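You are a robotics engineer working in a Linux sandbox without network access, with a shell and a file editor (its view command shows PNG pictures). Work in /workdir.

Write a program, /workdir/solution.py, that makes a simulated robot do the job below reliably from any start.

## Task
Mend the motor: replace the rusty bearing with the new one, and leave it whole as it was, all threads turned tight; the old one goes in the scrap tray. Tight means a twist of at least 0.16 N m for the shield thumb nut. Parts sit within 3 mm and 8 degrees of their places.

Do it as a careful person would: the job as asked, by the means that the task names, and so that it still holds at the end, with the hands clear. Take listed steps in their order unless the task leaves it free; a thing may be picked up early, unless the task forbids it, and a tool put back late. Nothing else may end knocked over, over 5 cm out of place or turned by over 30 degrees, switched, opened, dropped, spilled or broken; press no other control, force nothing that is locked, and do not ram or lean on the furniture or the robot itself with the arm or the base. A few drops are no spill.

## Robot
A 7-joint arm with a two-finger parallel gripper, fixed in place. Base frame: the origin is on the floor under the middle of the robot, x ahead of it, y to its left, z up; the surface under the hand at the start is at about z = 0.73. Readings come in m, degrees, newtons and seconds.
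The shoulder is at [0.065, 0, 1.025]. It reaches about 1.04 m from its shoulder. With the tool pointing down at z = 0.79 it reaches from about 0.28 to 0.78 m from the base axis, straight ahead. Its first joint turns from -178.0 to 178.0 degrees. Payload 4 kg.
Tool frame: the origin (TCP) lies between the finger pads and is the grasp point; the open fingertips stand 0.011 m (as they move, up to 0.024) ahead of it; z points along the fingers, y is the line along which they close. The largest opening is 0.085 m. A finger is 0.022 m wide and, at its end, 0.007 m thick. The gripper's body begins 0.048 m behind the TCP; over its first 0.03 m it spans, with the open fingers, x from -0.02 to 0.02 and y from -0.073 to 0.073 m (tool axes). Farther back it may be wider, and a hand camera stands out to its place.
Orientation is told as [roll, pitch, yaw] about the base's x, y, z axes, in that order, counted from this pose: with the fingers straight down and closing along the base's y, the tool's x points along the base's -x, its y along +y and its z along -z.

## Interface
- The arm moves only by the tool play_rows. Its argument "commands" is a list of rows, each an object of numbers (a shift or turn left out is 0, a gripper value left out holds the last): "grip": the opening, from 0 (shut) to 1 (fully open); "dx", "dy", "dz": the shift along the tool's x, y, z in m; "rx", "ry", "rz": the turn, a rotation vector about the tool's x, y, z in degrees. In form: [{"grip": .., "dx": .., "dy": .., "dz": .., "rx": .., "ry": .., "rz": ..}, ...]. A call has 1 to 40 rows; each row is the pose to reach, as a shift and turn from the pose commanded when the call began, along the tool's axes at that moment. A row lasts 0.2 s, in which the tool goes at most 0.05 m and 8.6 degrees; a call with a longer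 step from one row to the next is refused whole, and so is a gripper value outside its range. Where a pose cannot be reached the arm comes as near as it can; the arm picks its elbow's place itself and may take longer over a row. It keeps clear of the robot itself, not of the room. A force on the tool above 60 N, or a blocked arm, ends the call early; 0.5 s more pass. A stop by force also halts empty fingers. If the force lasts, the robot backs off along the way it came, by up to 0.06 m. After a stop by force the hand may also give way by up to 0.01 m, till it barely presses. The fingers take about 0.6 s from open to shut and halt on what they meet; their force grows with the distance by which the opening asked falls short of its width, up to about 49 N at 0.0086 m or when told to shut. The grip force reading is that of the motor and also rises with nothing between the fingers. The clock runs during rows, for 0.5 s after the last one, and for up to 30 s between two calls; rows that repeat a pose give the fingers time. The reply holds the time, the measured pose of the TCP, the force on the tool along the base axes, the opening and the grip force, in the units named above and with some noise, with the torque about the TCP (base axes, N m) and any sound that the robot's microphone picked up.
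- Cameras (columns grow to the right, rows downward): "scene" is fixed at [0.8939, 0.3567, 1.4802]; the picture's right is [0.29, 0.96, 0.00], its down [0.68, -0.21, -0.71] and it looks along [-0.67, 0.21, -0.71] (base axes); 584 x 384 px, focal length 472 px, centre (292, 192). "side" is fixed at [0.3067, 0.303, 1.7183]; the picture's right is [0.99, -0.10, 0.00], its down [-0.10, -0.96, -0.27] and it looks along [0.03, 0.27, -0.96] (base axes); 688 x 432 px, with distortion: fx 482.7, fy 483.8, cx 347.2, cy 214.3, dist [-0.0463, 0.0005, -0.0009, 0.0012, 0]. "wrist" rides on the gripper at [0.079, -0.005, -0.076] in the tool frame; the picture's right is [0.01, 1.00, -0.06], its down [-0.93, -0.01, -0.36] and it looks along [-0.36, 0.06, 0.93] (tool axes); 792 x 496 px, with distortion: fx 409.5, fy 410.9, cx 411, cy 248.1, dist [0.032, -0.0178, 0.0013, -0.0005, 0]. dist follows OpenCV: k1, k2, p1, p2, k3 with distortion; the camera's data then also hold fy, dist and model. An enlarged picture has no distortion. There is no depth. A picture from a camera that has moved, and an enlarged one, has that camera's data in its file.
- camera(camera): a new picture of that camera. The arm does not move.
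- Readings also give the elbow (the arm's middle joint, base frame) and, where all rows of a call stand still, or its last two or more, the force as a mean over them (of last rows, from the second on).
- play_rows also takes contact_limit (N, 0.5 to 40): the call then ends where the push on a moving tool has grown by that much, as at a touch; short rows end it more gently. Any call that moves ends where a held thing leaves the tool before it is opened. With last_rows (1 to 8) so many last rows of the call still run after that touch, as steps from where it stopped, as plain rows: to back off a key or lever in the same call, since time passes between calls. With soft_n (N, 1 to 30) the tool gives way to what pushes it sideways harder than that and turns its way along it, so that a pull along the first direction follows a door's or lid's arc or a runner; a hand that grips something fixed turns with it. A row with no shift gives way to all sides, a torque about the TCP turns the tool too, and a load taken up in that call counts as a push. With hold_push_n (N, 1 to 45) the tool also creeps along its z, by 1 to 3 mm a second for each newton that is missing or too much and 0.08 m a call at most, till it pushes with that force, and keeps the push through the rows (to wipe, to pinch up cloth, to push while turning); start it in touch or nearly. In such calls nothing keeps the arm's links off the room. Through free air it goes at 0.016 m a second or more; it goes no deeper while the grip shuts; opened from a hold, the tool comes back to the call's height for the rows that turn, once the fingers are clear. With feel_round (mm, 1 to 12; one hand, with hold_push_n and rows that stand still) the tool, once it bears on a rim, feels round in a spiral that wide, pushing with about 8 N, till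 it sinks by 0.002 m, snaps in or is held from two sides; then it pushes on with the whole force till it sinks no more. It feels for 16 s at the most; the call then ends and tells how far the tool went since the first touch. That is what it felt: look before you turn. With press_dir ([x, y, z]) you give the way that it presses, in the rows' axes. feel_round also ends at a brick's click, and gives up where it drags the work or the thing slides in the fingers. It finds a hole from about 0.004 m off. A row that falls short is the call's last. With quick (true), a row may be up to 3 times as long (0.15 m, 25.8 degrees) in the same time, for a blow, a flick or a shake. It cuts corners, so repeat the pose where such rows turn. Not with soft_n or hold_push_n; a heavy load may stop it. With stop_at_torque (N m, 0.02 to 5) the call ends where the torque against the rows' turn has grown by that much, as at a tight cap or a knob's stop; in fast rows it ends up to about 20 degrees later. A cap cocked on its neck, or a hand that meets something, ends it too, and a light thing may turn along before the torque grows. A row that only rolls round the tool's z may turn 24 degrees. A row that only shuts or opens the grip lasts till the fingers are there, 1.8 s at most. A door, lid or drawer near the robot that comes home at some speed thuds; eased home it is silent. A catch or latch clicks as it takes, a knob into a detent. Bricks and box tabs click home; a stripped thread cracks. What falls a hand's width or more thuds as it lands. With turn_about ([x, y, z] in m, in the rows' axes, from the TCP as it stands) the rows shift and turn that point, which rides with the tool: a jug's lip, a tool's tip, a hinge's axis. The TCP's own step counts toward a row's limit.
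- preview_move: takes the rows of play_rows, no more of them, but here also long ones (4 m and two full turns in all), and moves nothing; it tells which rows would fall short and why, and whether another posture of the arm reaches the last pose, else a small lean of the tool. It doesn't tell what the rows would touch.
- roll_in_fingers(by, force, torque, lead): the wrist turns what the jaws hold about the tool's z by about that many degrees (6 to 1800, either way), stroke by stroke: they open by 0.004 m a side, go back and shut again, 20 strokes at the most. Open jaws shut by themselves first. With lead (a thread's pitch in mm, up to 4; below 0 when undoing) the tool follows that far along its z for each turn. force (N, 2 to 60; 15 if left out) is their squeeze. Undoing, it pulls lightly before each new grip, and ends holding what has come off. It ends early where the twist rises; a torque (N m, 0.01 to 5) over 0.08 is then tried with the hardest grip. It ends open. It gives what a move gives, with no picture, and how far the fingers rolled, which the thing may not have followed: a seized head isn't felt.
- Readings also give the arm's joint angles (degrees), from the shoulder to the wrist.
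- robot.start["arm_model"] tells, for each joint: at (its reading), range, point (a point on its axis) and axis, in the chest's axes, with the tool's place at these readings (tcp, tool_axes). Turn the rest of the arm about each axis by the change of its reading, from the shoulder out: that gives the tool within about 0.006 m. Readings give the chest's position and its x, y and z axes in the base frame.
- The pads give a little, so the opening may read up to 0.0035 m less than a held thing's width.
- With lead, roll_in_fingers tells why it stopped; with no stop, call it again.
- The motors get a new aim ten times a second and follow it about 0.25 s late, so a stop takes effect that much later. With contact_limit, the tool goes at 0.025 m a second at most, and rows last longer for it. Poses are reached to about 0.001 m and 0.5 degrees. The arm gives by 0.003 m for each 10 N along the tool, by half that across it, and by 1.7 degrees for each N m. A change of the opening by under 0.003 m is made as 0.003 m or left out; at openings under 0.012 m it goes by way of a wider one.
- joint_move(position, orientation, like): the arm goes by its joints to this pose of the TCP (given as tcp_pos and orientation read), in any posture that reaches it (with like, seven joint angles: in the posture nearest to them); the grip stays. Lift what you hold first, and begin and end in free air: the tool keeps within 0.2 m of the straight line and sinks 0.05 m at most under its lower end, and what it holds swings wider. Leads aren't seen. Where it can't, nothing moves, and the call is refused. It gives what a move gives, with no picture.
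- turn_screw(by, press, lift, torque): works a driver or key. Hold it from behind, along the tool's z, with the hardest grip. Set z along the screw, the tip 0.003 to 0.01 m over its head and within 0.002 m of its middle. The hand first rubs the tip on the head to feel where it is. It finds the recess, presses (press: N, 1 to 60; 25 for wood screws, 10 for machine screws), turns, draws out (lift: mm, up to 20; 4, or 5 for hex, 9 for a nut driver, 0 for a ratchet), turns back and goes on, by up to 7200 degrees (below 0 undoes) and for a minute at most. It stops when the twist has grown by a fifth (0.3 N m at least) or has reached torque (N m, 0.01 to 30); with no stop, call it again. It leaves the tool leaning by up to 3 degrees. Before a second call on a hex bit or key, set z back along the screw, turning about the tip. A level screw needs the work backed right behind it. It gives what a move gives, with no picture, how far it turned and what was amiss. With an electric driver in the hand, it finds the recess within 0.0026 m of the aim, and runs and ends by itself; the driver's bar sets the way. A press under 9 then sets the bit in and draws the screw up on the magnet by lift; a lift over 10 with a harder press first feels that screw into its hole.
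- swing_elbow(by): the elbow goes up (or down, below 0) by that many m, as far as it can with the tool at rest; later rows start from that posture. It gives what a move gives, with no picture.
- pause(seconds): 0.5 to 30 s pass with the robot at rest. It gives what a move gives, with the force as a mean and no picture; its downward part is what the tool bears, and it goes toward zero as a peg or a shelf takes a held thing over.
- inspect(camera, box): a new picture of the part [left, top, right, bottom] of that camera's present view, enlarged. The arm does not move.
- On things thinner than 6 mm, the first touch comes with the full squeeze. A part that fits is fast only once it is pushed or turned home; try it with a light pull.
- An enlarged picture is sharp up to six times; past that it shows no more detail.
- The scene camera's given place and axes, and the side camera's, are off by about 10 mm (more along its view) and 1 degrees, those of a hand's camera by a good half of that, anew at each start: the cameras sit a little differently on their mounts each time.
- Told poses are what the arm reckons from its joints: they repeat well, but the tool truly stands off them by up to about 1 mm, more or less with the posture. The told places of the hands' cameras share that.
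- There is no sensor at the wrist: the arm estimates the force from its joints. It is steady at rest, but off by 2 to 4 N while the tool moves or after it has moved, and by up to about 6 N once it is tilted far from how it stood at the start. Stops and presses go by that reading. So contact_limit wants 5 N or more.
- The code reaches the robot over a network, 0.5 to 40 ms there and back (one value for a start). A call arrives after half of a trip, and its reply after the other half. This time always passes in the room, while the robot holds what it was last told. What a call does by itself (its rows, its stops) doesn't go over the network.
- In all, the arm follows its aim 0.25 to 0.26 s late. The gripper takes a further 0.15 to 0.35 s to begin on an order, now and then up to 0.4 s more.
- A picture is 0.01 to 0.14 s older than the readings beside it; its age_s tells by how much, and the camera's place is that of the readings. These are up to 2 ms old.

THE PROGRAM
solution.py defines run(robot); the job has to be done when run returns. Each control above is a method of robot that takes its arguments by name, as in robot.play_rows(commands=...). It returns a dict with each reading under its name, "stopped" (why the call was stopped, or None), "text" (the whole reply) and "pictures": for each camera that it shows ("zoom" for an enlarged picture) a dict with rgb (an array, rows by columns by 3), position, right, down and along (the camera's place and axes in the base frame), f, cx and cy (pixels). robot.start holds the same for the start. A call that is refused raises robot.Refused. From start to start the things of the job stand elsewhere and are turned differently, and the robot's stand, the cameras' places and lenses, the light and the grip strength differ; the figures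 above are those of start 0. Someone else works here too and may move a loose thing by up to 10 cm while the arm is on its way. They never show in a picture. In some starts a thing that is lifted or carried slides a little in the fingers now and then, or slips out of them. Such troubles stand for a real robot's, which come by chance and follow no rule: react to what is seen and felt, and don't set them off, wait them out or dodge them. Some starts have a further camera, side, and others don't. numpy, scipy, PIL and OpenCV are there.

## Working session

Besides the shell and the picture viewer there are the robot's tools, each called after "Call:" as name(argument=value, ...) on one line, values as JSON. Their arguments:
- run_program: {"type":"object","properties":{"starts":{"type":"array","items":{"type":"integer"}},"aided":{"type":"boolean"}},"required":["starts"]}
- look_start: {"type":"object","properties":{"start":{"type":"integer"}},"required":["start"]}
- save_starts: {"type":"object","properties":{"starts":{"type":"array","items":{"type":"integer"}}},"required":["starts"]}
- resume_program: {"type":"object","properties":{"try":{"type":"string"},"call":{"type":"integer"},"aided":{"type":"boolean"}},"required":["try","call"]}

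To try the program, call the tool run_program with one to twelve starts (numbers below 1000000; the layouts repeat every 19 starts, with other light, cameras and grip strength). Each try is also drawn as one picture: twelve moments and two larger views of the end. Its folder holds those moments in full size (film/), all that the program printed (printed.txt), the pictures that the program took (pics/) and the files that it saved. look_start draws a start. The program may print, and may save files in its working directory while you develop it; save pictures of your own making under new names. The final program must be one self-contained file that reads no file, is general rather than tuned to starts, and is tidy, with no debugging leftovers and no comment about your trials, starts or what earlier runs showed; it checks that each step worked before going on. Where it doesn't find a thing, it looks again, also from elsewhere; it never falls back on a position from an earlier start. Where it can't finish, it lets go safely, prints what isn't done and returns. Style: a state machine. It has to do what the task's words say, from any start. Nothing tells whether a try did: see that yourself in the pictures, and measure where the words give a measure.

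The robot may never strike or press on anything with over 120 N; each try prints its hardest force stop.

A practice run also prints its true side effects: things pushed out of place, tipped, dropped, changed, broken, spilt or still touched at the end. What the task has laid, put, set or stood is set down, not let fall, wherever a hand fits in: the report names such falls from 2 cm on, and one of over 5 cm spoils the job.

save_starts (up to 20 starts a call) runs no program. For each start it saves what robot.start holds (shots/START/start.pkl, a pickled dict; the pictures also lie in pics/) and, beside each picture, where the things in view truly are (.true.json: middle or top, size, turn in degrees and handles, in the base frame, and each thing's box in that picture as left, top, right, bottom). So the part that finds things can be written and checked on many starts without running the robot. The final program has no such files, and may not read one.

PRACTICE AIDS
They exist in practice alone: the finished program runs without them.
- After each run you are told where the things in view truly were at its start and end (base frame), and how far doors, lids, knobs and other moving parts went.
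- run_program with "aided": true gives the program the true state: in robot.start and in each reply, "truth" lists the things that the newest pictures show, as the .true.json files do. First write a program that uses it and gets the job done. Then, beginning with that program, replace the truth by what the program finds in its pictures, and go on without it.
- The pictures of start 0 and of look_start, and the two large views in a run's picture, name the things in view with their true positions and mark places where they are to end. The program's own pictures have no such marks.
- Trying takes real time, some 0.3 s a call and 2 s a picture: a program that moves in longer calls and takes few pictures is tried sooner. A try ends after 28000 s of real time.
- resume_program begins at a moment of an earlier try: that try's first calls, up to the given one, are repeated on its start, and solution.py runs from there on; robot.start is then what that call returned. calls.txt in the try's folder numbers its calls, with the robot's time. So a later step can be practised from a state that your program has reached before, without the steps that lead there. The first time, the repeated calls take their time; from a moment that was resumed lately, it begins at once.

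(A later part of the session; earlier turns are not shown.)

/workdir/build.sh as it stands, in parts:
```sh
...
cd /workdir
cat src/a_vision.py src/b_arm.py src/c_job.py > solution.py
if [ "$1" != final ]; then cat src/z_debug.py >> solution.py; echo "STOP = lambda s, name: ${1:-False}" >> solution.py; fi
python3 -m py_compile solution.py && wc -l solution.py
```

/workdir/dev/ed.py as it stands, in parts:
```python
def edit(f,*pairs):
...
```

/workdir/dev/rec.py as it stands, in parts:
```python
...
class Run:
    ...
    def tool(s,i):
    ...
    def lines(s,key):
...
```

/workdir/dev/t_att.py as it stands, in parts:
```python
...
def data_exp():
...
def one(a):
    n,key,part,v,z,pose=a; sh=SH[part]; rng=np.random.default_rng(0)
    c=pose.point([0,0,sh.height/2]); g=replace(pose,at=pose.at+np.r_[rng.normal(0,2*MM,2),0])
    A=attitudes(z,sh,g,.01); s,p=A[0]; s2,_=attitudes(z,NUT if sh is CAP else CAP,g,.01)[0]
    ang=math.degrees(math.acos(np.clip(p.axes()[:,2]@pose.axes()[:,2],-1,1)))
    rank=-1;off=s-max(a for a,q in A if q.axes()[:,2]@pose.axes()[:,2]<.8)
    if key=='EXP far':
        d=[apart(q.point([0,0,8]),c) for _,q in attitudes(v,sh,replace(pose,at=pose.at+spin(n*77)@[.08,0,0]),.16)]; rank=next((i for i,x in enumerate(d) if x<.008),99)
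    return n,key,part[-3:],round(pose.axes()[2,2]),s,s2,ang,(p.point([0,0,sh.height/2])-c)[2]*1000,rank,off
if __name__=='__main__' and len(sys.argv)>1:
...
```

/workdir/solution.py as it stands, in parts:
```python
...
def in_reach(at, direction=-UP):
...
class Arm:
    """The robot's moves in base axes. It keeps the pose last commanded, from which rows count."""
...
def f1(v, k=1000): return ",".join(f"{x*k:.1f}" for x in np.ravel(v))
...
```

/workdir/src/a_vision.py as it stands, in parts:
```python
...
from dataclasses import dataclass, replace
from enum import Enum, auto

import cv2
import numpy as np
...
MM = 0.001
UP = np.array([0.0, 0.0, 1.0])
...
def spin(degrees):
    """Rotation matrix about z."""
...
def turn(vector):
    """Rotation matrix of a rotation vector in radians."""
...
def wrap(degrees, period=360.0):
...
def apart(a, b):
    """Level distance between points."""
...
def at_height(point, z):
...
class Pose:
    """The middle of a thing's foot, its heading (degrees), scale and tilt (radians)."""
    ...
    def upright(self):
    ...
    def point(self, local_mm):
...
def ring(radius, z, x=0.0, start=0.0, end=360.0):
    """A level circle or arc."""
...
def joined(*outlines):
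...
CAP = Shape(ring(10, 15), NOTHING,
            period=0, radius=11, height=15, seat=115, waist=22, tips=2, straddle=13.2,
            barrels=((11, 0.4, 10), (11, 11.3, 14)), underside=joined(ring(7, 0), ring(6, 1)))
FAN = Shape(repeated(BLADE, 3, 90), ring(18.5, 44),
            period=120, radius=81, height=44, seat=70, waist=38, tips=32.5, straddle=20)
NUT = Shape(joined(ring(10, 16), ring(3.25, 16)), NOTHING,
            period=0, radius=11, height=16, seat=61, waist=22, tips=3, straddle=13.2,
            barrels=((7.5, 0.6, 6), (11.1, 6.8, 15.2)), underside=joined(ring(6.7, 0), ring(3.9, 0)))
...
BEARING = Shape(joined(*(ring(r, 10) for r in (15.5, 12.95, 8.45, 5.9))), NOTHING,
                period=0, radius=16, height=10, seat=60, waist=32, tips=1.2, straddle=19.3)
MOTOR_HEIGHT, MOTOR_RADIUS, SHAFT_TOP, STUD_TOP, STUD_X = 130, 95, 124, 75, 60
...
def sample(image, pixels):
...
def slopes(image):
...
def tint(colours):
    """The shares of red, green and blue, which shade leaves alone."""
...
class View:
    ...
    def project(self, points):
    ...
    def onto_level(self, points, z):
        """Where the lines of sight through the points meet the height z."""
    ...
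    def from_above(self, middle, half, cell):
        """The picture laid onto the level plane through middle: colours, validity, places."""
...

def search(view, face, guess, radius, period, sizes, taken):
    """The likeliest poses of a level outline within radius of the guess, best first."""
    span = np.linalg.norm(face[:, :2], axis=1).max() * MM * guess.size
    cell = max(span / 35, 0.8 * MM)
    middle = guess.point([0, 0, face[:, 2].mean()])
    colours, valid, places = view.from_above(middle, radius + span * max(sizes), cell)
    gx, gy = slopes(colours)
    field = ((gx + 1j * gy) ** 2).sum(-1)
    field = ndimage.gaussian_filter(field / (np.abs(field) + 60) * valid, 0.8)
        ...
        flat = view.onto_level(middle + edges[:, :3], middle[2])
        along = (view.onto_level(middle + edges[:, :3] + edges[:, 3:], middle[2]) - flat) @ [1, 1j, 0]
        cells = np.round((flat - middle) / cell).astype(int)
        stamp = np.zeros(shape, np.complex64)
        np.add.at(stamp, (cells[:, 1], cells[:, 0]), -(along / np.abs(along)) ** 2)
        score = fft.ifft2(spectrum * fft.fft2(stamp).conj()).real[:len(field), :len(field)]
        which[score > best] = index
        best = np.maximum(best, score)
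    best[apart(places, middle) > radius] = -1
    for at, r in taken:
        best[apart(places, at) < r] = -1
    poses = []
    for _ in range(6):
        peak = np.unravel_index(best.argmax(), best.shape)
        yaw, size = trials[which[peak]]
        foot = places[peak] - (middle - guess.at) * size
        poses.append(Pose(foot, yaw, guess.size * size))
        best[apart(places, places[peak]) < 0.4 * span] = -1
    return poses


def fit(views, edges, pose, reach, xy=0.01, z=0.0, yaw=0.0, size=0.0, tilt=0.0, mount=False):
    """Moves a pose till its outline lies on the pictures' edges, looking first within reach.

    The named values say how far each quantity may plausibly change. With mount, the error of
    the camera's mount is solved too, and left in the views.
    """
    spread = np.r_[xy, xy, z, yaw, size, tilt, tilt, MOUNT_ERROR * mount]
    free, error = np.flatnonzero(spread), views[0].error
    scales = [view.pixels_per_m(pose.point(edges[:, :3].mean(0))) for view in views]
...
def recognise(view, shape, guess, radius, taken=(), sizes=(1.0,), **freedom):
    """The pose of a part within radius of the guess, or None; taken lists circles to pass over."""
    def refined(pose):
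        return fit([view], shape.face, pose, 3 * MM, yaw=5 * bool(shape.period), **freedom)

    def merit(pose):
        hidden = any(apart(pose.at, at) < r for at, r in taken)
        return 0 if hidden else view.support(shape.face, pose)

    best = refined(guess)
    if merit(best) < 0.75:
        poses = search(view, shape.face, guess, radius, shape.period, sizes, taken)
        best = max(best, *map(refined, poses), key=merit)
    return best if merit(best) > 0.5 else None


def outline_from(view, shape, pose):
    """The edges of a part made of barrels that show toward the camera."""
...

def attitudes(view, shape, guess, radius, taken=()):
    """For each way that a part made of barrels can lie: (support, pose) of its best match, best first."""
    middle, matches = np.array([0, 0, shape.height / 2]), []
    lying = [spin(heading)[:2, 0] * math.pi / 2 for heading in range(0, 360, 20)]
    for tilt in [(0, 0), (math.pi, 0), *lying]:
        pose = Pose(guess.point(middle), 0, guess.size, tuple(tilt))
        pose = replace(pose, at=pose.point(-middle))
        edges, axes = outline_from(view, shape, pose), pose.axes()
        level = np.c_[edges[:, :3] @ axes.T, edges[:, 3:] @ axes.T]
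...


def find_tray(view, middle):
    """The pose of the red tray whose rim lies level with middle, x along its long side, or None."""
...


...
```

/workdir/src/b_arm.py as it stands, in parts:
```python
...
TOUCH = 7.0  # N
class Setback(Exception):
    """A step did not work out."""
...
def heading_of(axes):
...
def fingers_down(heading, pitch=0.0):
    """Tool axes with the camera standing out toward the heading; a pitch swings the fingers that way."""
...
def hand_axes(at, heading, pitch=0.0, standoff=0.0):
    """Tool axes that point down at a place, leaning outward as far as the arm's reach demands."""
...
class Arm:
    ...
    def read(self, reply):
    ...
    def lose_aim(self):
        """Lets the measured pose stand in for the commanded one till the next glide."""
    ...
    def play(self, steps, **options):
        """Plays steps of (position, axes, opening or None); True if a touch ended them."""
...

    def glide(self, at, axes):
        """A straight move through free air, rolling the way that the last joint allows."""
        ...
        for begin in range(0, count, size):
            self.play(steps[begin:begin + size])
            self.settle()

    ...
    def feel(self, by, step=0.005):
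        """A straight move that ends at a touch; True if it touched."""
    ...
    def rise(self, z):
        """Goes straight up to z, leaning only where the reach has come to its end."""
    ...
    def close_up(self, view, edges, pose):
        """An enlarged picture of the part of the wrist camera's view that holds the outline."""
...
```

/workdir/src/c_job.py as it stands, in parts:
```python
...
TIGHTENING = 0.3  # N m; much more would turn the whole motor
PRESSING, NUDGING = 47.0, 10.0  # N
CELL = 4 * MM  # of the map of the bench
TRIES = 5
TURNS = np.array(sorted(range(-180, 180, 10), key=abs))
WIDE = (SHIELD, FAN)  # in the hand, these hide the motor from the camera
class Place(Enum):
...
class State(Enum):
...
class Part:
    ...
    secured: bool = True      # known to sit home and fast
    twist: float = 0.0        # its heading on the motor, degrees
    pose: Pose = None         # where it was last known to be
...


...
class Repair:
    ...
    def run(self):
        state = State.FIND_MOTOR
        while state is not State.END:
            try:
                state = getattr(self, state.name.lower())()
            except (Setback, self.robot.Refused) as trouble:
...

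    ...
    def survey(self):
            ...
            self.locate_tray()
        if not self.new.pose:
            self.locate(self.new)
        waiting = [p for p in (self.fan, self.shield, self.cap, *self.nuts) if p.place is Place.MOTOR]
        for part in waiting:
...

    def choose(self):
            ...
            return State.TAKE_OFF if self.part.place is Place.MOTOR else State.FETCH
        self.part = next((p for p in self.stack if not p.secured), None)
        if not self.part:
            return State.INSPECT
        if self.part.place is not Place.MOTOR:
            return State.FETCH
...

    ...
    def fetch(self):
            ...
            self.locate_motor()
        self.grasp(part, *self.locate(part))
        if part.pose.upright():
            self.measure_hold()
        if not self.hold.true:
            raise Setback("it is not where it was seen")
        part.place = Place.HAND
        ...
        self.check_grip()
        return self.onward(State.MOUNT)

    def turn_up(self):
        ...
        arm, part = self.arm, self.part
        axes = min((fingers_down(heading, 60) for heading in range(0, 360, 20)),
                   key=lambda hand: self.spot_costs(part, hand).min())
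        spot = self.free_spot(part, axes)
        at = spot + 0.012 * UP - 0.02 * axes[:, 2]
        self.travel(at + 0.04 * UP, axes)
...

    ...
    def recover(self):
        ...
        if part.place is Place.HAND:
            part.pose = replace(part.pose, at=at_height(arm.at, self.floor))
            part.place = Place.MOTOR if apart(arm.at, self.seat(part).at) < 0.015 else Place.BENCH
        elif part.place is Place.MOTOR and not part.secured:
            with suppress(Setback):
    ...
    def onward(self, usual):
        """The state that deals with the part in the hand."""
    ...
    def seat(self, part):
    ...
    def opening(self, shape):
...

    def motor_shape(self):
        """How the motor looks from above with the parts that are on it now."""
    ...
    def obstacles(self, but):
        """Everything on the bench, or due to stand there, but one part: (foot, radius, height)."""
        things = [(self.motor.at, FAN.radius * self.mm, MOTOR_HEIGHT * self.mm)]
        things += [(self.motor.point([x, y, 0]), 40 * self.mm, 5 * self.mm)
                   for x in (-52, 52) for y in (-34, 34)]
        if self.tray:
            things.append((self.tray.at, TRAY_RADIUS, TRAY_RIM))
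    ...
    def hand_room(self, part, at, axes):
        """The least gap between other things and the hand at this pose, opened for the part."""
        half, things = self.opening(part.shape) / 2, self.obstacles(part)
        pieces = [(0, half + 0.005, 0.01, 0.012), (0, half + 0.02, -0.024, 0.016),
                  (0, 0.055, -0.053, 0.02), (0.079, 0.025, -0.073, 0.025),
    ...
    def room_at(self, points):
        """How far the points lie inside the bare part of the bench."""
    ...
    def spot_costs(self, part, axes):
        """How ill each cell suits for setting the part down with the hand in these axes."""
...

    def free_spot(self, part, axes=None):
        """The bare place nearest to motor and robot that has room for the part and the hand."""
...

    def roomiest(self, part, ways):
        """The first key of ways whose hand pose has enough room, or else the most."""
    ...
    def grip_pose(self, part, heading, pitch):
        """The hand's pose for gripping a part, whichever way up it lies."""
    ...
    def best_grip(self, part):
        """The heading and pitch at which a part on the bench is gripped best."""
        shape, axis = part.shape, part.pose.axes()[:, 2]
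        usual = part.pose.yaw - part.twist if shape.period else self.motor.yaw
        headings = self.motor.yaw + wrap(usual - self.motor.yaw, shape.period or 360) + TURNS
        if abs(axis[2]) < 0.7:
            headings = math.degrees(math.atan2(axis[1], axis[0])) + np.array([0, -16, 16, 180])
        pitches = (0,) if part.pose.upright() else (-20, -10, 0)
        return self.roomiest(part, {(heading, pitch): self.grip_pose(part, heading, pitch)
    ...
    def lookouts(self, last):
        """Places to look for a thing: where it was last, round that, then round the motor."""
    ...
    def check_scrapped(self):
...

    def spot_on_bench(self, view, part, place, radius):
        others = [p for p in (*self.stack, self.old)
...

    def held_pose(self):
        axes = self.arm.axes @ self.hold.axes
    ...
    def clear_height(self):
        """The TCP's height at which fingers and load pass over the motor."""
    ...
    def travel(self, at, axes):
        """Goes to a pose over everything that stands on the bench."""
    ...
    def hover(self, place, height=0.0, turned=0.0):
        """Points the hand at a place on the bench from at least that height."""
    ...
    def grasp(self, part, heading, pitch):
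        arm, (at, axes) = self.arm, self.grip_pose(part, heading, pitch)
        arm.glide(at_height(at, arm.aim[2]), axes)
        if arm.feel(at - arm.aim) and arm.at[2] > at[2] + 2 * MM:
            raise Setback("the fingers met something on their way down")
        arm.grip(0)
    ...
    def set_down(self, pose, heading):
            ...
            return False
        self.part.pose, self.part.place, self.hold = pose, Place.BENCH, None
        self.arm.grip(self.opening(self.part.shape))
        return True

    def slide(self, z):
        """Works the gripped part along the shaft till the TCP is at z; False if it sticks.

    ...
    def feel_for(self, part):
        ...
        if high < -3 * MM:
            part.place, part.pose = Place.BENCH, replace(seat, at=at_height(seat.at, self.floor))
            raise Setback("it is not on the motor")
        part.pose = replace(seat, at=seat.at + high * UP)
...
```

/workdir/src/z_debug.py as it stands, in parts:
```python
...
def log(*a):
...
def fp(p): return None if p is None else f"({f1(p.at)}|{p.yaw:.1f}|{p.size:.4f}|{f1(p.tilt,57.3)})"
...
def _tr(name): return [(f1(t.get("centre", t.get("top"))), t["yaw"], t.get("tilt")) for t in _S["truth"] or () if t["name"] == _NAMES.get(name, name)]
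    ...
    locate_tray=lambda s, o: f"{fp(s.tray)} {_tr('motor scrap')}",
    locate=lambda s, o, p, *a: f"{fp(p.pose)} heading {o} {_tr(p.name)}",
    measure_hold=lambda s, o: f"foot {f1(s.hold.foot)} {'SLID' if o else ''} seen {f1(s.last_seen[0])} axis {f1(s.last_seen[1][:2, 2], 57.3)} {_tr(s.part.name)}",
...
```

View /tmp/m.png

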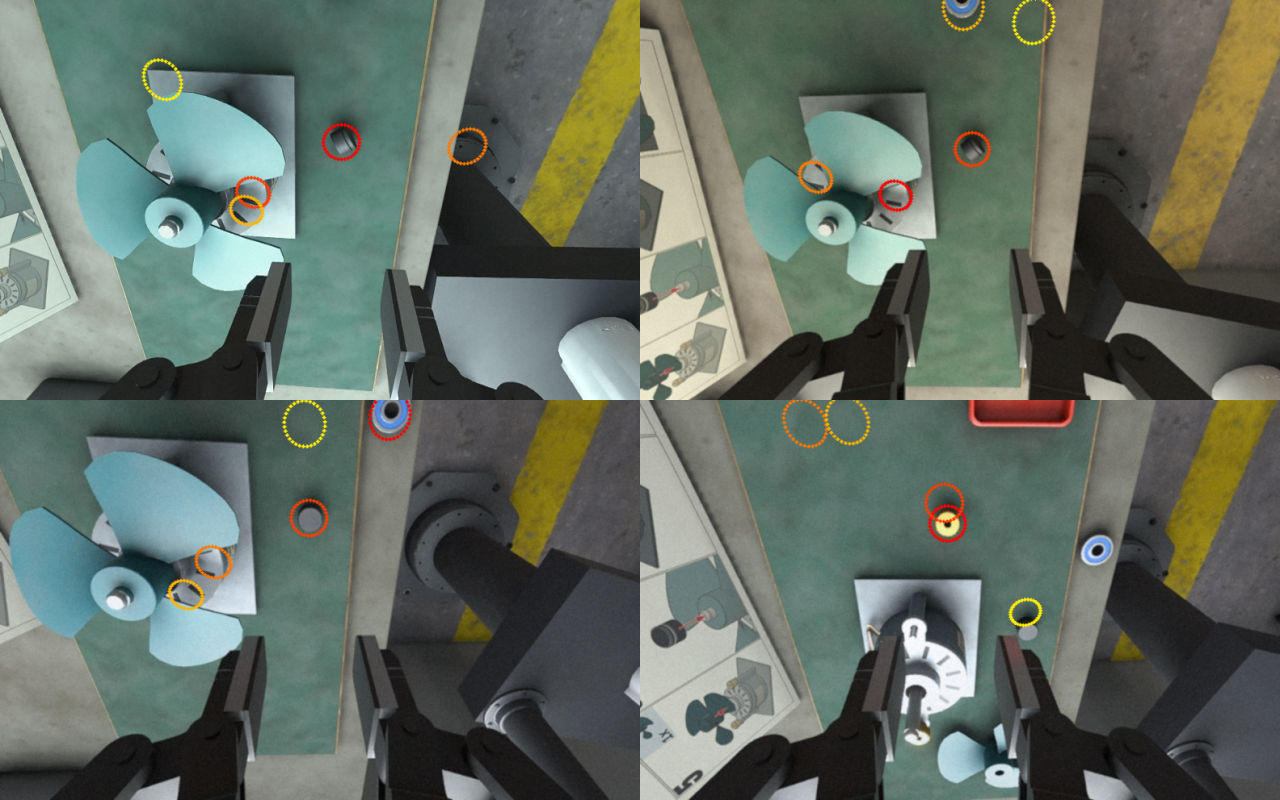

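```bash
cd /workdir; cat > /tmp/e.py <<'E'
exec(open('/workdir/dev/ed.py').read())
edit('a_vision.py',
('''    best[apart(places, middle) > radius] = -1
''','def fit(','''    poses = []
    for peak in summits(best, places, radius, taken, 0.4 * span):
        yaw, size = trials[which[peak]]
        poses.append(Pose(places[peak] - (middle - guess.at) * size, yaw, guess.size * size))
    return poses


'''),
('def search(','''def summits(scores, places, radius, taken, spacing):
    """The six best cells of a map within radius of its middle, outside the circles in taken."""
    scores = np.where(apart(places, places.mean((0, 1))) < radius, scores, -np.inf)
    for at, r in taken:
        scores[apart(places, at) < r] = -np.inf
    for _ in range(6):
        peak = np.unravel_index(scores.argmax(), scores.shape)
        if np.isfinite(scores[peak]):
            yield peak
        scores[apart(places, places[peak]) < spacing] = -np.inf


def search('''),
('best = max(best, *map(refined, poses), key=merit)','best = max([best, *map(refined, poses)], key=merit)'),
('def attitudes(','def find_tray(','''def attitude(view, shape, guess):
    """Which way up a part made of barrels lies near the guess: (support, pose)."""
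    middle = np.array([0, 0, shape.height / 2])

    def match(tilt):
        pose = Pose(guess.point(middle), 0, guess.size, tuple(tilt))
        pose = replace(pose, at=pose.point(-middle))
        edges, axes = outline_from(view, shape, pose), pose.axes()
        turned = np.c_[edges[:, :3] @ axes.T, edges[:, 3:] @ axes.T]
        pose = replace(pose, at=search(view, turned, replace(pose, tilt=(0, 0)), 0.012, 0, (1,), ())[0].at)
        pose = fit([view], edges, pose, 1.5 * MM, z=0.004, tilt=0.2 * (abs(axes[2, 2]) < 0.5))
        return view.support(edges, pose), pose

    lying = [spin(heading)[:2, 0] * math.pi / 2 for heading in range(0, 360, 15)]
    return max(map(match, [(0, 0), (math.pi, 0), *lying]), key=itemgetter(0))


def find_lumps(view, middle, radius, taken):
    """Places where edges close round something of a nut's size that stands alone, likeliest first."""
    def mean(image, weights):
        return cv2.filter2D(image, -1, weights / np.count_nonzero(weights))

    colours, valid, places = view.from_above(middle, radius + 0.03, MM)
    gx, gy = slopes(np.log(colours + 15))
    field = ((gx + 1j * gy) ** 2).sum(-1)
    field *= valid / (abs(field) + 0.025 ** 2)
    offsets = np.arange(-26, 27) + 1j * np.arange(-26, 27)[:, None] + (1 + 2j) * 1e-3
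    distance, sectors = abs(offsets), []
    for way in np.exp(1j * np.arange(6) * math.pi / 3):
        sector = (7 < distance) & (distance < 14.5) & (abs(np.angle(offsets / way)) < math.pi / 5)
        outward = sector * (offsets / distance) ** 2
        sectors.append(mean(field.real, outward.real) + mean(field.imag, outward.imag)
                       + mean(abs(field), sector) / 2)
    scores = np.sort(sectors, 0)[:3].mean(0) - mean(abs(field), (18 < distance) & (distance < 26))
    return [places[peak] for peak in summits(scores - ~valid, places, radius, taken, 0.02)]


'''),
('from enum import Enum, auto\n','from enum import Enum, auto\nfrom operator import itemgetter\n'))
edit('b_arm.py',
('    def glide(self, at, axes):','    def glide(self, at, axes, **options):'),
('''            self.play(steps[begin:begin + size])
''','''            if self.play(steps[begin:begin + size], **options):
                self.lose_aim()
                raise Setback("the hand met something")
'''))
edit('c_job.py',
('PRESSING, NUDGING = 47.0','PRESSING, NUDGING = 50.0'),
('    twist: float = 0.0 ','    astray: bool = False      # it fell, and has not been set down since\n    twist: float = 0.0 '),
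('''        self.part = next((p for p in self.stack if not p.secured), None)
        if not self.part:
            return State.INSPECT
''','''        self.part = next((p for p in self.stack if p.astray), self.next_to_mount())
        if not self.part:
            return State.INSPECT
        if self.part.astray and self.setbacks[State.FETCH, self.part] and self.fan.place is Place.MOTOR:
            self.part = self.fan  # its blades may hide or cover what fell
            return State.SURVEY
'''),
('''        self.grasp(part, *self.locate(part))
        if part.pose.upright():
''','''        self.locate(part)
        self.grasp(part, *self.best_grip(part))
        part.astray |= not part.pose.upright()
        if not part.astray:
'''),
('return self.onward(State.MOUNT)','return self.onward(State.PARK if part.astray else State.MOUNT)'),
('''        self.part.pose, self.part.place, self.hold = pose, Place.BENCH, None
''','''        self.part.pose, self.part.place, self.part.astray, self.hold = pose, Place.BENCH, False, None
'''),
('''        self.part = next((p for p in self.stack if p.astray), self.next_to_mount())
        if not self.part:
            return State.INSPECT
''','''        loose = [p for p in self.stack if not p.secured]
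        if not loose:
            return State.INSPECT
        self.part = next((p for p in loose if p.astray), loose[0])
'''),
('''            part.pose = replace(part.pose, at=at_height(arm.at, self.floor))
            part.place = Place.MOTOR if apart(arm.at, self.seat(part).at) < 0.015 else Place.BENCH
''','''            self.lose(part)
            if apart(arm.at, self.seat(part).at) < 0.015:
                part.place, part.astray = Place.MOTOR, False
'''),
('''            part.place, part.pose = Place.BENCH, replace(seat, at=at_height(seat.at, self.floor))
''','''            self.lose(part)
'''),
('''    def motor_shape(self):''','''    def lose(self, part):
        """Notes that a part has fallen somewhere under the hand."""
        part.place, part.astray = Place.BENCH, True
        part.pose = Pose(at_height(self.arm.at, self.floor), part.pose.yaw, self.motor.size)

    def motor_shape(self):'''),
('''        things = [(self.motor.at, FAN.radius * self.mm, MOTOR_HEIGHT * self.mm)]
        things += [(self.motor.point([x, y, 0]), 40 * self.mm, 5 * self.mm)
                   for x in (-52, 52) for y in (-34, 34)]
''','''        pillars = [(x, y, 40, 5) for x in (-52, 52) for y in (-34, 34)]
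        if but.astray and but.place is Place.BENCH and self.fan.place is not Place.MOTOR:
            pillars += [(0, 0, 47, 61), (0, 0, 6, SHAFT_TOP), (STUD_X, 0, 11, 77), (-STUD_X, 0, 11, 77)]
        else:
            pillars += [(0, 0, FAN.radius, MOTOR_HEIGHT)]
        things = [(self.motor.point([x, y, 0]), r * self.mm, h * self.mm) for x, y, r, h in pillars]
'''),
('''        half, things = self.opening(part.shape) / 2, self.obstacles(part)
''','''        half, lowest = self.opening(part.shape) / 2, min(at[..., 2].min() - 0.024 - self.floor, 0.01)
        things = [thing for thing in self.obstacles(part) if thing[2] > lowest]
'''),
('''        usual = part.pose.yaw - part.twist if shape.period else self.motor.yaw
        headings = self.motor.yaw + wrap(usual - self.motor.yaw, shape.period or 360) + TURNS
        if abs(axis[2]) < 0.7:
            headings = math.degrees(math.atan2(axis[1], axis[0])) + np.array([0, -16, 16, 180])
''','''        if shape.period:
            headings = self.motor.yaw + wrap(part.pose.yaw - part.twist - self.motor.yaw, shape.period) + TURNS
        elif abs(axis[2]) < 0.7:
            headings = math.degrees(math.atan2(axis[1], axis[0])) + np.array([0, -16, 16, 180])
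        else:
            headings = self.motor.yaw + 70 * max(self.setbacks[State.FETCH, part] - 1, 0) + TURNS
'''),
('    def spot_on_bench(','    def held_pose(','''    def taken(self, view, part):
        """The circles of the bench that other things fill, as the camera sees them."""
        tops = [(p.pose.point([0, 0, p.shape.height / 2]), p.shape.radius) for p in (*self.stack, self.old)
                if p is not part and p.pose and p.place in (Place.BENCH, Place.TRAY) and not p.astray]
        tops += [(self.motor.point([x, 0, z]), r) for x, z, r in
                 ((0, 10, 50), (0, 60, 45), (0, 120, 20), (STUD_X, 70, 16), (-STUD_X, 70, 16))]
        return [(view.onto_level(top, self.floor + 0.01), r * self.mm) for top, r in tops]

    def spot_on_bench(self, view, part, place, radius, mistaken=()):
        """The pose of a part that stands upright within radius of the place, or None."""
        guess = Pose(at_height(place, self.floor), part.pose.yaw if part.pose else 0, self.motor.size)
        return recognise(view, part.shape, guess, radius, [*self.taken(view, part), *mistaken],
                         z=0.005, tilt=0.1 * part.astray)

    def spot_fallen(self, view, part, place, mistaken):
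        """Enlarges the small lumps round a place; the pose of the one most like the part, or None."""
        lumps = find_lumps(view, place + 0.01 * UP, 0.16, [*self.taken(view, part), *mistaken])
        guesses = [Pose(at - 0.01 * UP, 0, self.motor.size) for at in lumps if self.room_at(at) > -0.07]
        matches = [attitude(self.arm.close_up(view, CAP.face, guess), part.shape, guess) for guess in guesses[:3]]
        return max([(0.42, None), *matches], key=itemgetter(0))[1]

    def locate(self, part):
        """Finds a part on the bench and stops close above it."""
        last, mistaken = part.pose, []
        for view, place in self.lookouts(last):
            pose = self.spot_on_bench(view, part, place, 0.16, mistaken)
            if not pose and part.shape.barrels:
                pose = self.spot_fallen(view, part, place, mistaken)
            if pose:
                part.pose = pose
                part.pose = self.examine(part) or last
                if part.pose is not last:
                    return
                mistaken.append((pose.at, 0.012))
        raise Setback("it is not to be seen")

    def examine(self, part):
        """Goes close above a part and measures its pose; None if it proves not to be there."""
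        arm, shape = self.arm, part.shape
        edges, yaw = joined(shape.face, shape.detail), 3 * bool(shape.period)
        foot = part.pose.point([0, 0, shape.height / 2]) - shape.height / 2 * self.mm * UP
        guess = replace(part.pose, at=foot, tilt=(0, 0))
        near, (heading, _) = guess.point([0, 0, shape.height]) + 0.055 * UP, self.best_grip(part)
        self.hover(at_height(near, self.floor), turned=heading - self.motor.yaw)
        arm.glide(near, hand_axes(near, heading), contact_limit=2 * TOUCH)
        view = arm.view()
        pose = recognise(view, shape, guess, 0.02, z=0.01, tilt=0.1 * part.astray)
        view = arm.close_up(view, edges, pose or guess)
        if shape.barrels:
            support, fallen = attitude(view, shape, pose or guess)
            if support < 0.5:
                return None
            if not fallen.upright():
                return fit([view], outline_from(view, shape, fallen), fallen, MM, z=0.01, tilt=0.05)
        if not pose:
            return None
        pose = fit([view], edges, pose, MM, z=0.01, yaw=yaw, tilt=0.1 * part.astray)
        if abs(pose.at[2] - self.floor) < 4 * MM:
            top = pose.point([0, 0, shape.height])
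            shift = view.onto_level(top, top[2] + self.floor - pose.at[2]) - top
            pose = fit([view], edges, replace(pose, at=pose.at + shift), MM, yaw=yaw)
        return pose

'''),
('''        arm.glide(at_height(at, arm.aim[2]), axes)
        if arm.feel(at - arm.aim) and arm.at[2] > at[2] + 2 * MM:
''','''        if abs(wrap(heading - heading_of(arm.axes))) > 25:
            arm.rise(self.clear_height())
            self.travel(at + 0.05 * UP, axes)
        arm.glide(at_height(at, arm.aim[2]), axes)
        if arm.feel(at - arm.aim) and arm.at[2] > at[2] + (7 if part.astray else 2) * MM:
'''),
('''        axes = min((fingers_down(heading, 60) for heading in range(0, 360, 20)),
                   key=lambda hand: self.spot_costs(part, hand).min())
        spot = self.free_spot(part, axes)
''','''        costs = {heading: self.spot_costs(part, fingers_down(heading, 60))
                 + self.spot_costs(part, fingers_down(heading + 180, -10)) for heading in range(0, 360, 30)}
        heading = min(costs, key=lambda h: costs[h].min())
        spot, axes = self.cheapest(costs[heading]), fingers_down(heading, 60)
'''),
('    def free_spot(','    def roomiest(','''    def cheapest(self, costs):
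        return self.cells[np.unravel_index(costs.argmin(), costs.shape)]

    def free_spot(self, part):
        """The bare place nearest to motor and robot that has room for the part and the hand."""
        return self.cheapest(self.spot_costs(part, fingers_down(self.motor.yaw)))

'''))
edit('z_debug.py',('{fp(p.pose)} heading {o} {_tr(p.name)}",','{fp(p.pose)} {_tr(p.name)}",\n    spot_fallen=lambda s, o, *a: f"{fp(o)} {_tr(s.part.name)}",\n    examine=lambda s, o, p: None if o else f"rejected {fp(p.pose)} {_tr(p.name)}",'))
E
python3 /tmp/e.py; ./build.sh; cd dev; python3 - <<'E'
s=open('t_att.py').read()
i=s.index('    A=attitudes('); j=s.index('    return n,key,part[-3:]')
s=s[:i]+'''    s,p=attitude(z,sh,g); s2,_=attitude(z,NUT if sh is CAP else CAP,g)
    ang=math.degrees(math.acos(np.clip(p.axes()[:,2]@pose.axes()[:,2],-1,1)))
    if not p.upright(): p=fit([z],outline_from(z,sh,p),p,MM,z=.01,tilt=.05)
    rank=-1;off=0
    if key=='EXP far':
        d=[apart(q,c) for q in find_lumps(v,c+spin(n*77)@[.08,0,0],.16,())]; rank=next((i for i,x in enumerate(d) if x<.01),99)
'''+s[j:]
open('t_att.py','w').write(s)
E
OMP_NUM_THREADS=1 python3 t_att.py go
```

```text
1502 solution.py
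99 1.1026124954223633
('EXP far', 'cap', 0) 6 sup [0.61 0.69] other [0.47 0.55] margin 0.17 ang [2. 2. 2.] dz [-1.7 -1.5 -0.2] rank [0 1 0 0 0 1] attmargin 0.00
('EXP far', 'cap', 1) 6 sup [0.63 0.68] other [0.66 0.72] margin -0.03 ang [0. 0. 0.] dz [-18.4  -9.7  -9. ] rank [1 1 1 1 1 1] attmargin 0.00
('EXP far', 'nut', 0) 6 sup [0.54 0.63] other [0.37 0.47] margin 0.06 ang [1. 1. 2.] dz [-4.3 -0.5  0.4] rank [ 0  0  0  1 99  1] attmargin 0.00
('EXP far', 'nut', 1) 6 sup [0.72 0.81] other [0.69 0.7 ] margin 0.03 ang [0. 0. 0.] dz [-1.1 -0.5  0.6] rank [1 1 0 1 1 0] attmargin 0.00
('EXP near', 'cap', 0) 12 sup [0.65 0.76] other [0.53 0.69] margin 0.11 ang [1. 1. 1.] dz [-1.4 -0.7 -0.3] rank [-1 -1 -1 -1 -1 -1] attmargin 0.00
('EXP near', 'nut', 0) 12 sup [0.6  0.75] other [0.41 0.48] margin 0.19 ang [2. 2. 3.] dz [-4.8 -0.4  2.4] rank [-1 -1 -1 -1 -1 -1] attmargin 0.00
('up near', 'cap', -1) 5 sup [0.82 0.86] other [0.6  0.62] margin 0.23 ang [0. 0. 0.] dz [0.4 0.5 0.8] rank [-1 -1 -1 -1 -1] attmargin 0.00
('up near', 'cap', 1) 14 sup [0.85 0.88] other [0.66 0.71] margin 0.14 ang [0. 0. 0.] dz [-0.4 -0.   0.4] rank [-1 -1 -1 -1 -1 -1] attmargin 0.00
('up near', 'nut', 1) 32 sup [0.72 0.82] other [0.62 0.7 ] margin 0.09 ang [0. 0. 0.] dz [-9.  -0.1  0.4] rank [-1 -1 -1 -1 -1 -1] attmargin 0.00
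```

```bash
cd /workdir/dev; cat > /tmp/t.py <<'E'
exec(open('/workdir/dev/t_att.py').read())
O={}
for d in sorted(glob.glob('/workdir/runs/019*')+glob.glob('/workdir/runs/017*')):
    r=Run(d.split('/')[-1])
    for p,st,part,l in r.lines(' locate ('):
        if part=='new bearing':
            v=r.view(p); t=tint(sample(v.rgb,v.project(r.pose(l).point(ring(10.7,10)[None,:,:3]))))[0]; O.setdefault('new',[]).append(np.median(t[:,0]-t[:,2]))
    for p,st,part,l in r.lines('measure_hold'):
        if part=='rusty bearing':
            at,ax=r.tool(p); v=r.view(p); pose=Pose(at+ax@np.array(eval(l.split('seen ')[1].split()[0]))/1000,0,r.motor.size)
            t=tint(sample(v.rgb,v.project(pose.point(ring(10.7,10)[None,:,:3]))))[0]; O.setdefault('old',[]).append(np.median(t[:,0]-t[:,2]))
for k in O: print(k,np.sort(O[k]).round(2))
for n,key,part,v,z,pose,r in data_exp():
    if key=='EXP far' and n==48 and 'nut' in part and not pose.upright():
        c=pose.point([0,0,8]); print([round(apart(q,c)*1000) for q in find_lumps(v,c+spin(n*77)@[.08,0,0],.16,())])
E
python3 /tmp/t.py
```

```text
new [-0.31 -0.24 -0.23 -0.21 -0.18 -0.18 -0.18 -0.18 -0.18 -0.18 -0.18 -0.17
 -0.17 -0.16 -0.1 ]
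old [0.08 0.09 0.1  0.11 0.11 0.12 0.12 0.12 0.13 0.13 0.13 0.13 0.13 0.14
 0.14 0.15 0.15 0.15 0.15 0.15 0.15 0.15 0.15 0.15 0.16 0.16 0.17 0.17
 0.18 0.18 0.18 0.18 0.19 0.19 0.2  0.2 ]
[58, 10, 178, 122, 143, 182]
```

```bash
cd /workdir; cat > /tmp/e.py <<'E'
exec(open('/workdir/dev/ed.py').read())
edit('a_vision.py',('tilt=(0, 0)), 0.012, 0','tilt=(0, 0)), 0.014, 0'),
('def find_lumps(','''def is_rusty(view, bearing):
    """Whether the seal of the bearing at this pose is brown rather than blue."""
    red, _, blue = tint(sample(view.rgb, view.project(bearing.point(ring(10.7, 10)[None, :, :3])))).T
    return np.median(red - blue) > 0


def find_lumps('''))
edit('c_job.py',
('TRIES = 5\n','TRIES, MOST_STEPS = 6, 200\n'),
('''        state = State.FIND_MOTOR
        while state is not State.END:
            try:
''','''        state, steps = State.FIND_MOTOR, 0
        while state is not State.END:
            steps += 1
            if steps > MOST_STEPS:
                state = State.GIVE_UP
            try:
'''),
('''        if self.part.astray and self.setbacks[State.FETCH, self.part] and self.fan.place is Place.MOTOR:
            self.part = self.fan  # its blades may hide or cover what fell
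            return State.SURVEY
''',''),
('''        self.locate(part)
        self.grasp(''','''        if not self.locate(part):
            if self.fan.place is not Place.MOTOR:
                raise Setback("it is not to be seen")
            part.astray, self.part = True, self.fan  # the blades may hide or cover it
            return State.SURVEY
        if part is self.old and apart(part.pose.at, self.tray.at) < 0.04:
            self.check_scrapped()
            return State.CHOOSE
        self.grasp('''),
('''        if not self.new.pose:
            self.locate(self.new)
''','''        if not self.new.pose and not self.locate(self.new):
            raise Setback("the new bearing is not to be seen")
'''),
('"""Finds a part on the bench and stops close above it."""','"""Looks for a part on the bench; True once the hand stands close above it."""'),
('''                    return
                mistaken.append((pose.at, 0.012))
        raise Setback("it is not to be seen")
''','''                    return True
                mistaken.append((pose.at, 0.012))
        return False
'''),
('''        near, (heading, _) = guess.point([0, 0, shape.height]) + 0.055 * UP, self.best_grip(part)
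''','''        near, (heading, pitch) = guess.point([0, 0, shape.height]) + 0.055 * UP, self.best_grip(part)
        if self.fan.place is Place.MOTOR and self.hand_room(part, *self.grip_pose(part, heading, pitch)) < -0.01:
            return None
'''),
('''            if support < 0.5:
                return None
''','''            if support < max(0.5, attitude(view, NUT if shape is CAP else CAP, pose or guess)[0]):
                return None
'''),
('''        if not pose:
            return None
        pose = fit([view], edges, pose, MM, z=0.01''','''        if not pose or shape is BEARING and is_rusty(view, pose) != (part is self.old):
            return None
        pose = fit([view], edges, pose, MM, z=0.01'''),
('part.place, part.astray = Place.BENCH, True','part.place, part.astray, part.spot = Place.BENCH, True, None'))
E
python3 /tmp/e.py; cat > dev/exp_drop.py <<'E'
_play = Arm.play; _D = {"plan": None, "way": 0}
def _play2(arm, steps, **options):
    J = globals().get("JOB")
    if _D["plan"] is None:
        rng = _D["rng"] = np.random.default_rng(int(np.asarray(arm.robot.start["pictures"]["wrist"]["rgb"]).sum()))
        keys = [("cap", 0), ("cap", 1), ("second nut", 0), ("first nut", 0), ("first nut", 1), ("second nut", 1), ("rusty bearing", 0), ("new bearing", 1), ("fan", 0), ("fan", 1), ("shield", 0), ("shield", 1)]
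        _D["plan"] = {keys[i]: rng.uniform(.05, .3) for i in rng.choice(12, DROPS, replace=False)}; log("EXP plan", _D["plan"])
    if not (J and J.part and J.part.place is Place.HAND and J.hold): _D["way"] = 0; return _play(arm, steps, **options)
    key = (J.part.name, int(J.old.place is Place.TRAY)); last = arm.aim
    for i, (at, axes, _) in enumerate(steps):
        _D["way"] += np.linalg.norm(at - last); last = at
        if key in _D["plan"] and _D["way"] > _D["plan"][key] and not options:
            del _D["plan"][key]; rng = _D["rng"]; _play(arm, steps[:i + 1])
            tip = spin(rng.uniform(0, 360)) @ [rng.uniform(0, .15) if J.part.shape in WIDE else rng.uniform(.2, .6), 0, 0]
            if not in_reach(at, turn(tip) @ axes[:, 2]): tip = -tip
            with suppress(Setback): _play(arm, [(at, turn(tip * f) @ axes, None) for f in (.2, .4, .6, .8, 1)])
            with suppress(Setback): _play(arm, [(arm.aim, arm.aim_axes, J.part.shape.waist * J.mm + .004)] * 2)
            with suppress(Setback): _play(arm, [(arm.aim, arm.aim_axes, 0)])
            log("EXP drop", key, "at", f1((at - J.motor.at) @ J.motor.axes()))
            raise Setback("test drop")
    return _play(arm, steps, **options)
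Arm.play = _play2
E
./build.sh; cat dev/exp_drop.py >> solution.py; echo 'DROPS=4; TRIES=3' >> solution.py; python3 -m py_compile solution.py; python3 -m pyflakes solution.py 2>&1 | head
```

```text
1517 solution.py
python3.13: No module named pyflakes
```

Call:
run_program(starts=[41,45,47,50], aided=true)

```text
start 41: the program ran to its end; ended at 84 s after 74 calls; force stops 0; side effects: none; picture: runs/023_start41/film.png
truly, at the start (base frame, m): new bearing middle [0.532, 0.345, 0.755], turned -3.0 degrees; motor end shield middle [0.378, 0.449, 0.818], turned -3.0 degrees; motor fan middle [0.378, 0.456, 0.845], turned -3.0 degrees; shield thumb nut middle [0.316, 0.452, 0.822], turned 143.0 degrees; shield thumb nut middle [0.439, 0.446, 0.821], turned -3.0 degrees; shaft cap middle [0.378, 0.449, 0.876], turned -3.0 degrees; motor scrap top [0.657, 0.346, 0.754], turned -177.0 degrees; fan motor middle [0.378, 0.449, 0.814], turned -3.0 degrees; motor job board middle [0.377, 0.439, 0.744], turned -3.0 degrees; motor leaflet middle [0.364, 0.716, 0.871], turned -1.0 degrees
truly, at the end (base frame, m): new bearing middle [0.532, 0.345, 0.755], turned -3.0 degrees; motor end shield middle [0.378, 0.449, 0.818], turned -3.0 degrees; motor fan middle [0.378, 0.456, 0.845], turned -3.0 degrees; shield thumb nut middle [0.439, 0.446, 0.821], turned -3.0 degrees; shaft cap middle [0.502, 0.333, 0.761], turned 172.0 degrees; motor scrap top [0.657, 0.346, 0.754], turned -177.0 degrees; scrap tray middle [0.657, 0.346, 0.761], turned -177.0 degrees; fan motor middle [0.378, 0.449, 0.814], turned -3.0 degrees; motor job board middle [0.377, 0.439, 0.744], turned -3.0 degrees; motor leaflet middle [0.364, 0.716, 0.871], turned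 -1.0 degrees
PARK, cap: test drop
Traceback (most recent call last):
  File "solution.py", line 1512, in run
    JOB = Repair(_Rob(robot)); JOB.run()
                               ~~~~~~~^^
  File "solution.py", line 705, in run
    state = getattr(self, state.name.lower())()
  File "solution.py", line 1491, in f
    text = after(self, out, *a)
  File "solution.py", line 1500, in <lambda>
    survey=lambda s, o: f"tray {fp(s.tray)} new {fp(s.new.pose)} spots {[f1(((p.spot - s.motor.at) @ s.motor.axes())[:2]) for p in s.stack[1:]]}",
                                                                              ~~~~~~~^~~~~~~~~~~~
TypeError: unsupported operand type(s) for -: 'NoneType' and 'float'

sim 83.8 real 103 calls 74 pics 19

start 45: the program ran to its end; ended at 129 s after 112 calls; force stops 0; side effects: motor fan was dropped, not set down; picture: runs/023_start45/film.png
truly, at the start (base frame, m): new bearing middle [0.532, 0.406, 0.753], turned 5.0 degrees; motor end shield middle [0.367, 0.487, 0.812], turned 5.0 degrees; motor fan middle [0.367, 0.494, 0.837], turned 5.0 degrees; shield thumb nut middle [0.425, 0.492, 0.817], turned -18.0 degrees; shaft cap middle [0.367, 0.487, 0.866], turned 5.0 degrees; motor scrap top [0.652, 0.403, 0.752], turned -177.0 degrees; fan motor middle [0.367, 0.487, 0.808], turned 5.0 degrees; motor job board middle [0.368, 0.478, 0.742], turned 5.0 degrees
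truly, at the end (base frame, m): new bearing middle [0.532, 0.406, 0.753], turned 5.0 degrees; motor end shield middle [0.366, 0.486, 0.812], turned 4.0 degrees; motor fan middle [0.198, 0.368, 0.77], turned 4.0 degrees; shield thumb nut middle [0.308, 0.482, 0.815], turned 4.0 degrees; shield thumb nut middle [0.424, 0.489, 0.817], turned -19.0 degrees; shaft cap middle [0.475, 0.379, 0.755], turned 11.0 degrees; rusty bearing middle [0.366, 0.486, 0.811], turned 4.0 degrees; motor scrap top [0.652, 0.403, 0.752], turned -177.0 degrees; scrap tray middle [0.652, 0.403, 0.76], turned -177.0 degrees; fan motor middle [0.366, 0.486, 0.808], turned 4.0 degrees; motor job board middle [0.368, 0.478, 0.742], turned 5.0 degrees; motor leaflet middle [0.407, 0.765, 0.869], turned 1.0 degrees
PARK, fan: test drop
Traceback (most recent call last):
  File "solution.py", line 1512, in run
    JOB = Repair(_Rob(robot)); JOB.run()
                               ~~~~~~~^^
  File "solution.py", line 705, in run
    state = getattr(self, state.name.lower())()
  File "solution.py", line 1491, in f
    text = after(self, out, *a)
  File "solution.py", line 1500, in <lambda>
    survey=lambda s, o: f"tray {fp(s.tray)} new {fp(s.new.pose)} spots {[f1(((p.spot - s.motor.at) @ s.motor.axes())[:2]) for p in s.stack[1:]]}",
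                                                                              ~~~~~~~^~~~~~~~~~~~
TypeError: unsupported operand type(s) for -: 'NoneType' and 'float'

sim 129.0 real 184 calls 112 pics 27

start 47: the program ran to its end; ended at 87 s after 80 calls; force stops 0; side effects: motor cap was dropped, not set down; picture: runs/023_start47/film.png
truly, at the start (base frame, m): new bearing middle [0.376, 0.551, 0.742], turned 4.0 degrees; motor end shield middle [0.213, 0.633, 0.807], turned 4.0 degrees; motor fan middle [0.212, 0.64, 0.835], turned 4.0 degrees; shield thumb nut middle [0.149, 0.628, 0.81], turned 4.0 degrees; shield thumb nut middle [0.277, 0.638, 0.81], turned 4.0 degrees; shaft cap middle [0.213, 0.633, 0.867], turned 4.0 degrees; motor scrap top [0.509, 0.567, 0.74], turned 102.0 degrees
truly, at the end (base frame, m): new bearing middle [0.376, 0.551, 0.742], turned 4.0 degrees; motor end shield middle [0.213, 0.632, 0.807], turned 4.0 degrees; motor fan middle [0.213, 0.639, 0.835], turned 4.0 degrees; shield thumb nut middle [0.277, 0.636, 0.81], turned 4.0 degrees; shaft cap middle [0.306, 0.606, 0.749], turned -112.0 degrees; motor scrap top [0.509, 0.567, 0.74], turned 102.0 degrees; scrap tray middle [0.509, 0.567, 0.747], turned 102.0 degrees; fan motor middle [0.213, 0.632, 0.803], turned 4.0 degrees; motor job board middle [0.213, 0.623, 0.731], turned 4.0 degrees
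PARK, cap: test drop
Traceback (most recent call last):
  File "solution.py", line 1512, in run
    JOB = Repair(_Rob(robot)); JOB.run()
                               ~~~~~~~^^
  File "solution.py", line 705, in run
    state = getattr(self, state.name.lower())()
  File "solution.py", line 1491, in f
    text = after(self, out, *a)
  File "solution.py", line 1500, in <lambda>
    survey=lambda s, o: f"tray {fp(s.tray)} new {fp(s.new.pose)} spots {[f1(((p.spot - s.motor.at) @ s.motor.axes())[:2]) for p in s.stack[1:]]}",
                                                                              ~~~~~~~^~~~~~~~~~~~
TypeError: unsupported operand type(s) for -: 'NoneType' and 'float'

sim 86.5 real 119 calls 80 pics 23

start 50: the program ran to its end; ended at 84 s after 75 calls; force stops 0; side effects: motor cap was dropped, not set down; picture: runs/023_start50/film.png
truly, at the start (base frame, m): new bearing middle [0.428, 0.496, 0.751], turned 7.0 degrees; motor end shield middle [0.258, 0.576, 0.813], turned 7.0 degrees; motor fan middle [0.257, 0.582, 0.839], turned 7.0 degrees; shield thumb nut middle [0.319, 0.583, 0.817], turned 59.0 degrees; shaft cap middle [0.258, 0.576, 0.87], turned 7.0 degrees; motor scrap top [0.562, 0.509, 0.75], turned -161.0 degrees; scrap tray middle [0.562, 0.509, 0.756], turned -161.0 degrees; fan motor middle [0.258, 0.576, 0.809], turned 7.0 degrees
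truly, at the end (base frame, m): new bearing middle [0.428, 0.496, 0.751], turned 6.0 degrees; motor end shield middle [0.258, 0.576, 0.813], turned 7.0 degrees; motor fan middle [0.257, 0.583, 0.839], turned 7.0 degrees; shield thumb nut middle [0.198, 0.569, 0.817], turned -174.0 degrees; shield thumb nut middle [0.319, 0.583, 0.817], turned 59.0 degrees; shaft cap middle [0.407, 0.536, 0.757], turned -71.0 degrees; motor scrap top [0.562, 0.509, 0.75], turned -161.0 degrees; scrap tray middle [0.562, 0.509, 0.756], turned -161.0 degrees; fan motor middle [0.258, 0.576, 0.809], turned 7.0 degrees; motor job board middle [0.259, 0.566, 0.74], turned 7.0 degrees; motor leaflet middle [0.295, 0.913, 0.867], turned 5.0 degrees
PARK, cap: test drop
Traceback (most recent call last):
  File "solution.py", line 1512, in run
    JOB = Repair(_Rob(robot)); JOB.run()
                               ~~~~~~~^^
  File "solution.py", line 705, in run
    state = getattr(self, state.name.lower())()
  File "solution.py", line 1491, in f
    text = after(self, out, *a)
  File "solution.py", line 1500, in <lambda>
    survey=lambda s, o: f"tray {fp(s.tray)} new {fp(s.new.pose)} spots {[f1(((p.spot - s.motor.at) @ s.motor.axes())[:2]) for p in s.stack[1:]]}",
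                                                                              ~~~~~~~^~~~~~~~~~~~
TypeError: unsupported operand type(s) for -: 'NoneType' and 'float'

sim 84.2 real 116 calls 75 pics 23
```

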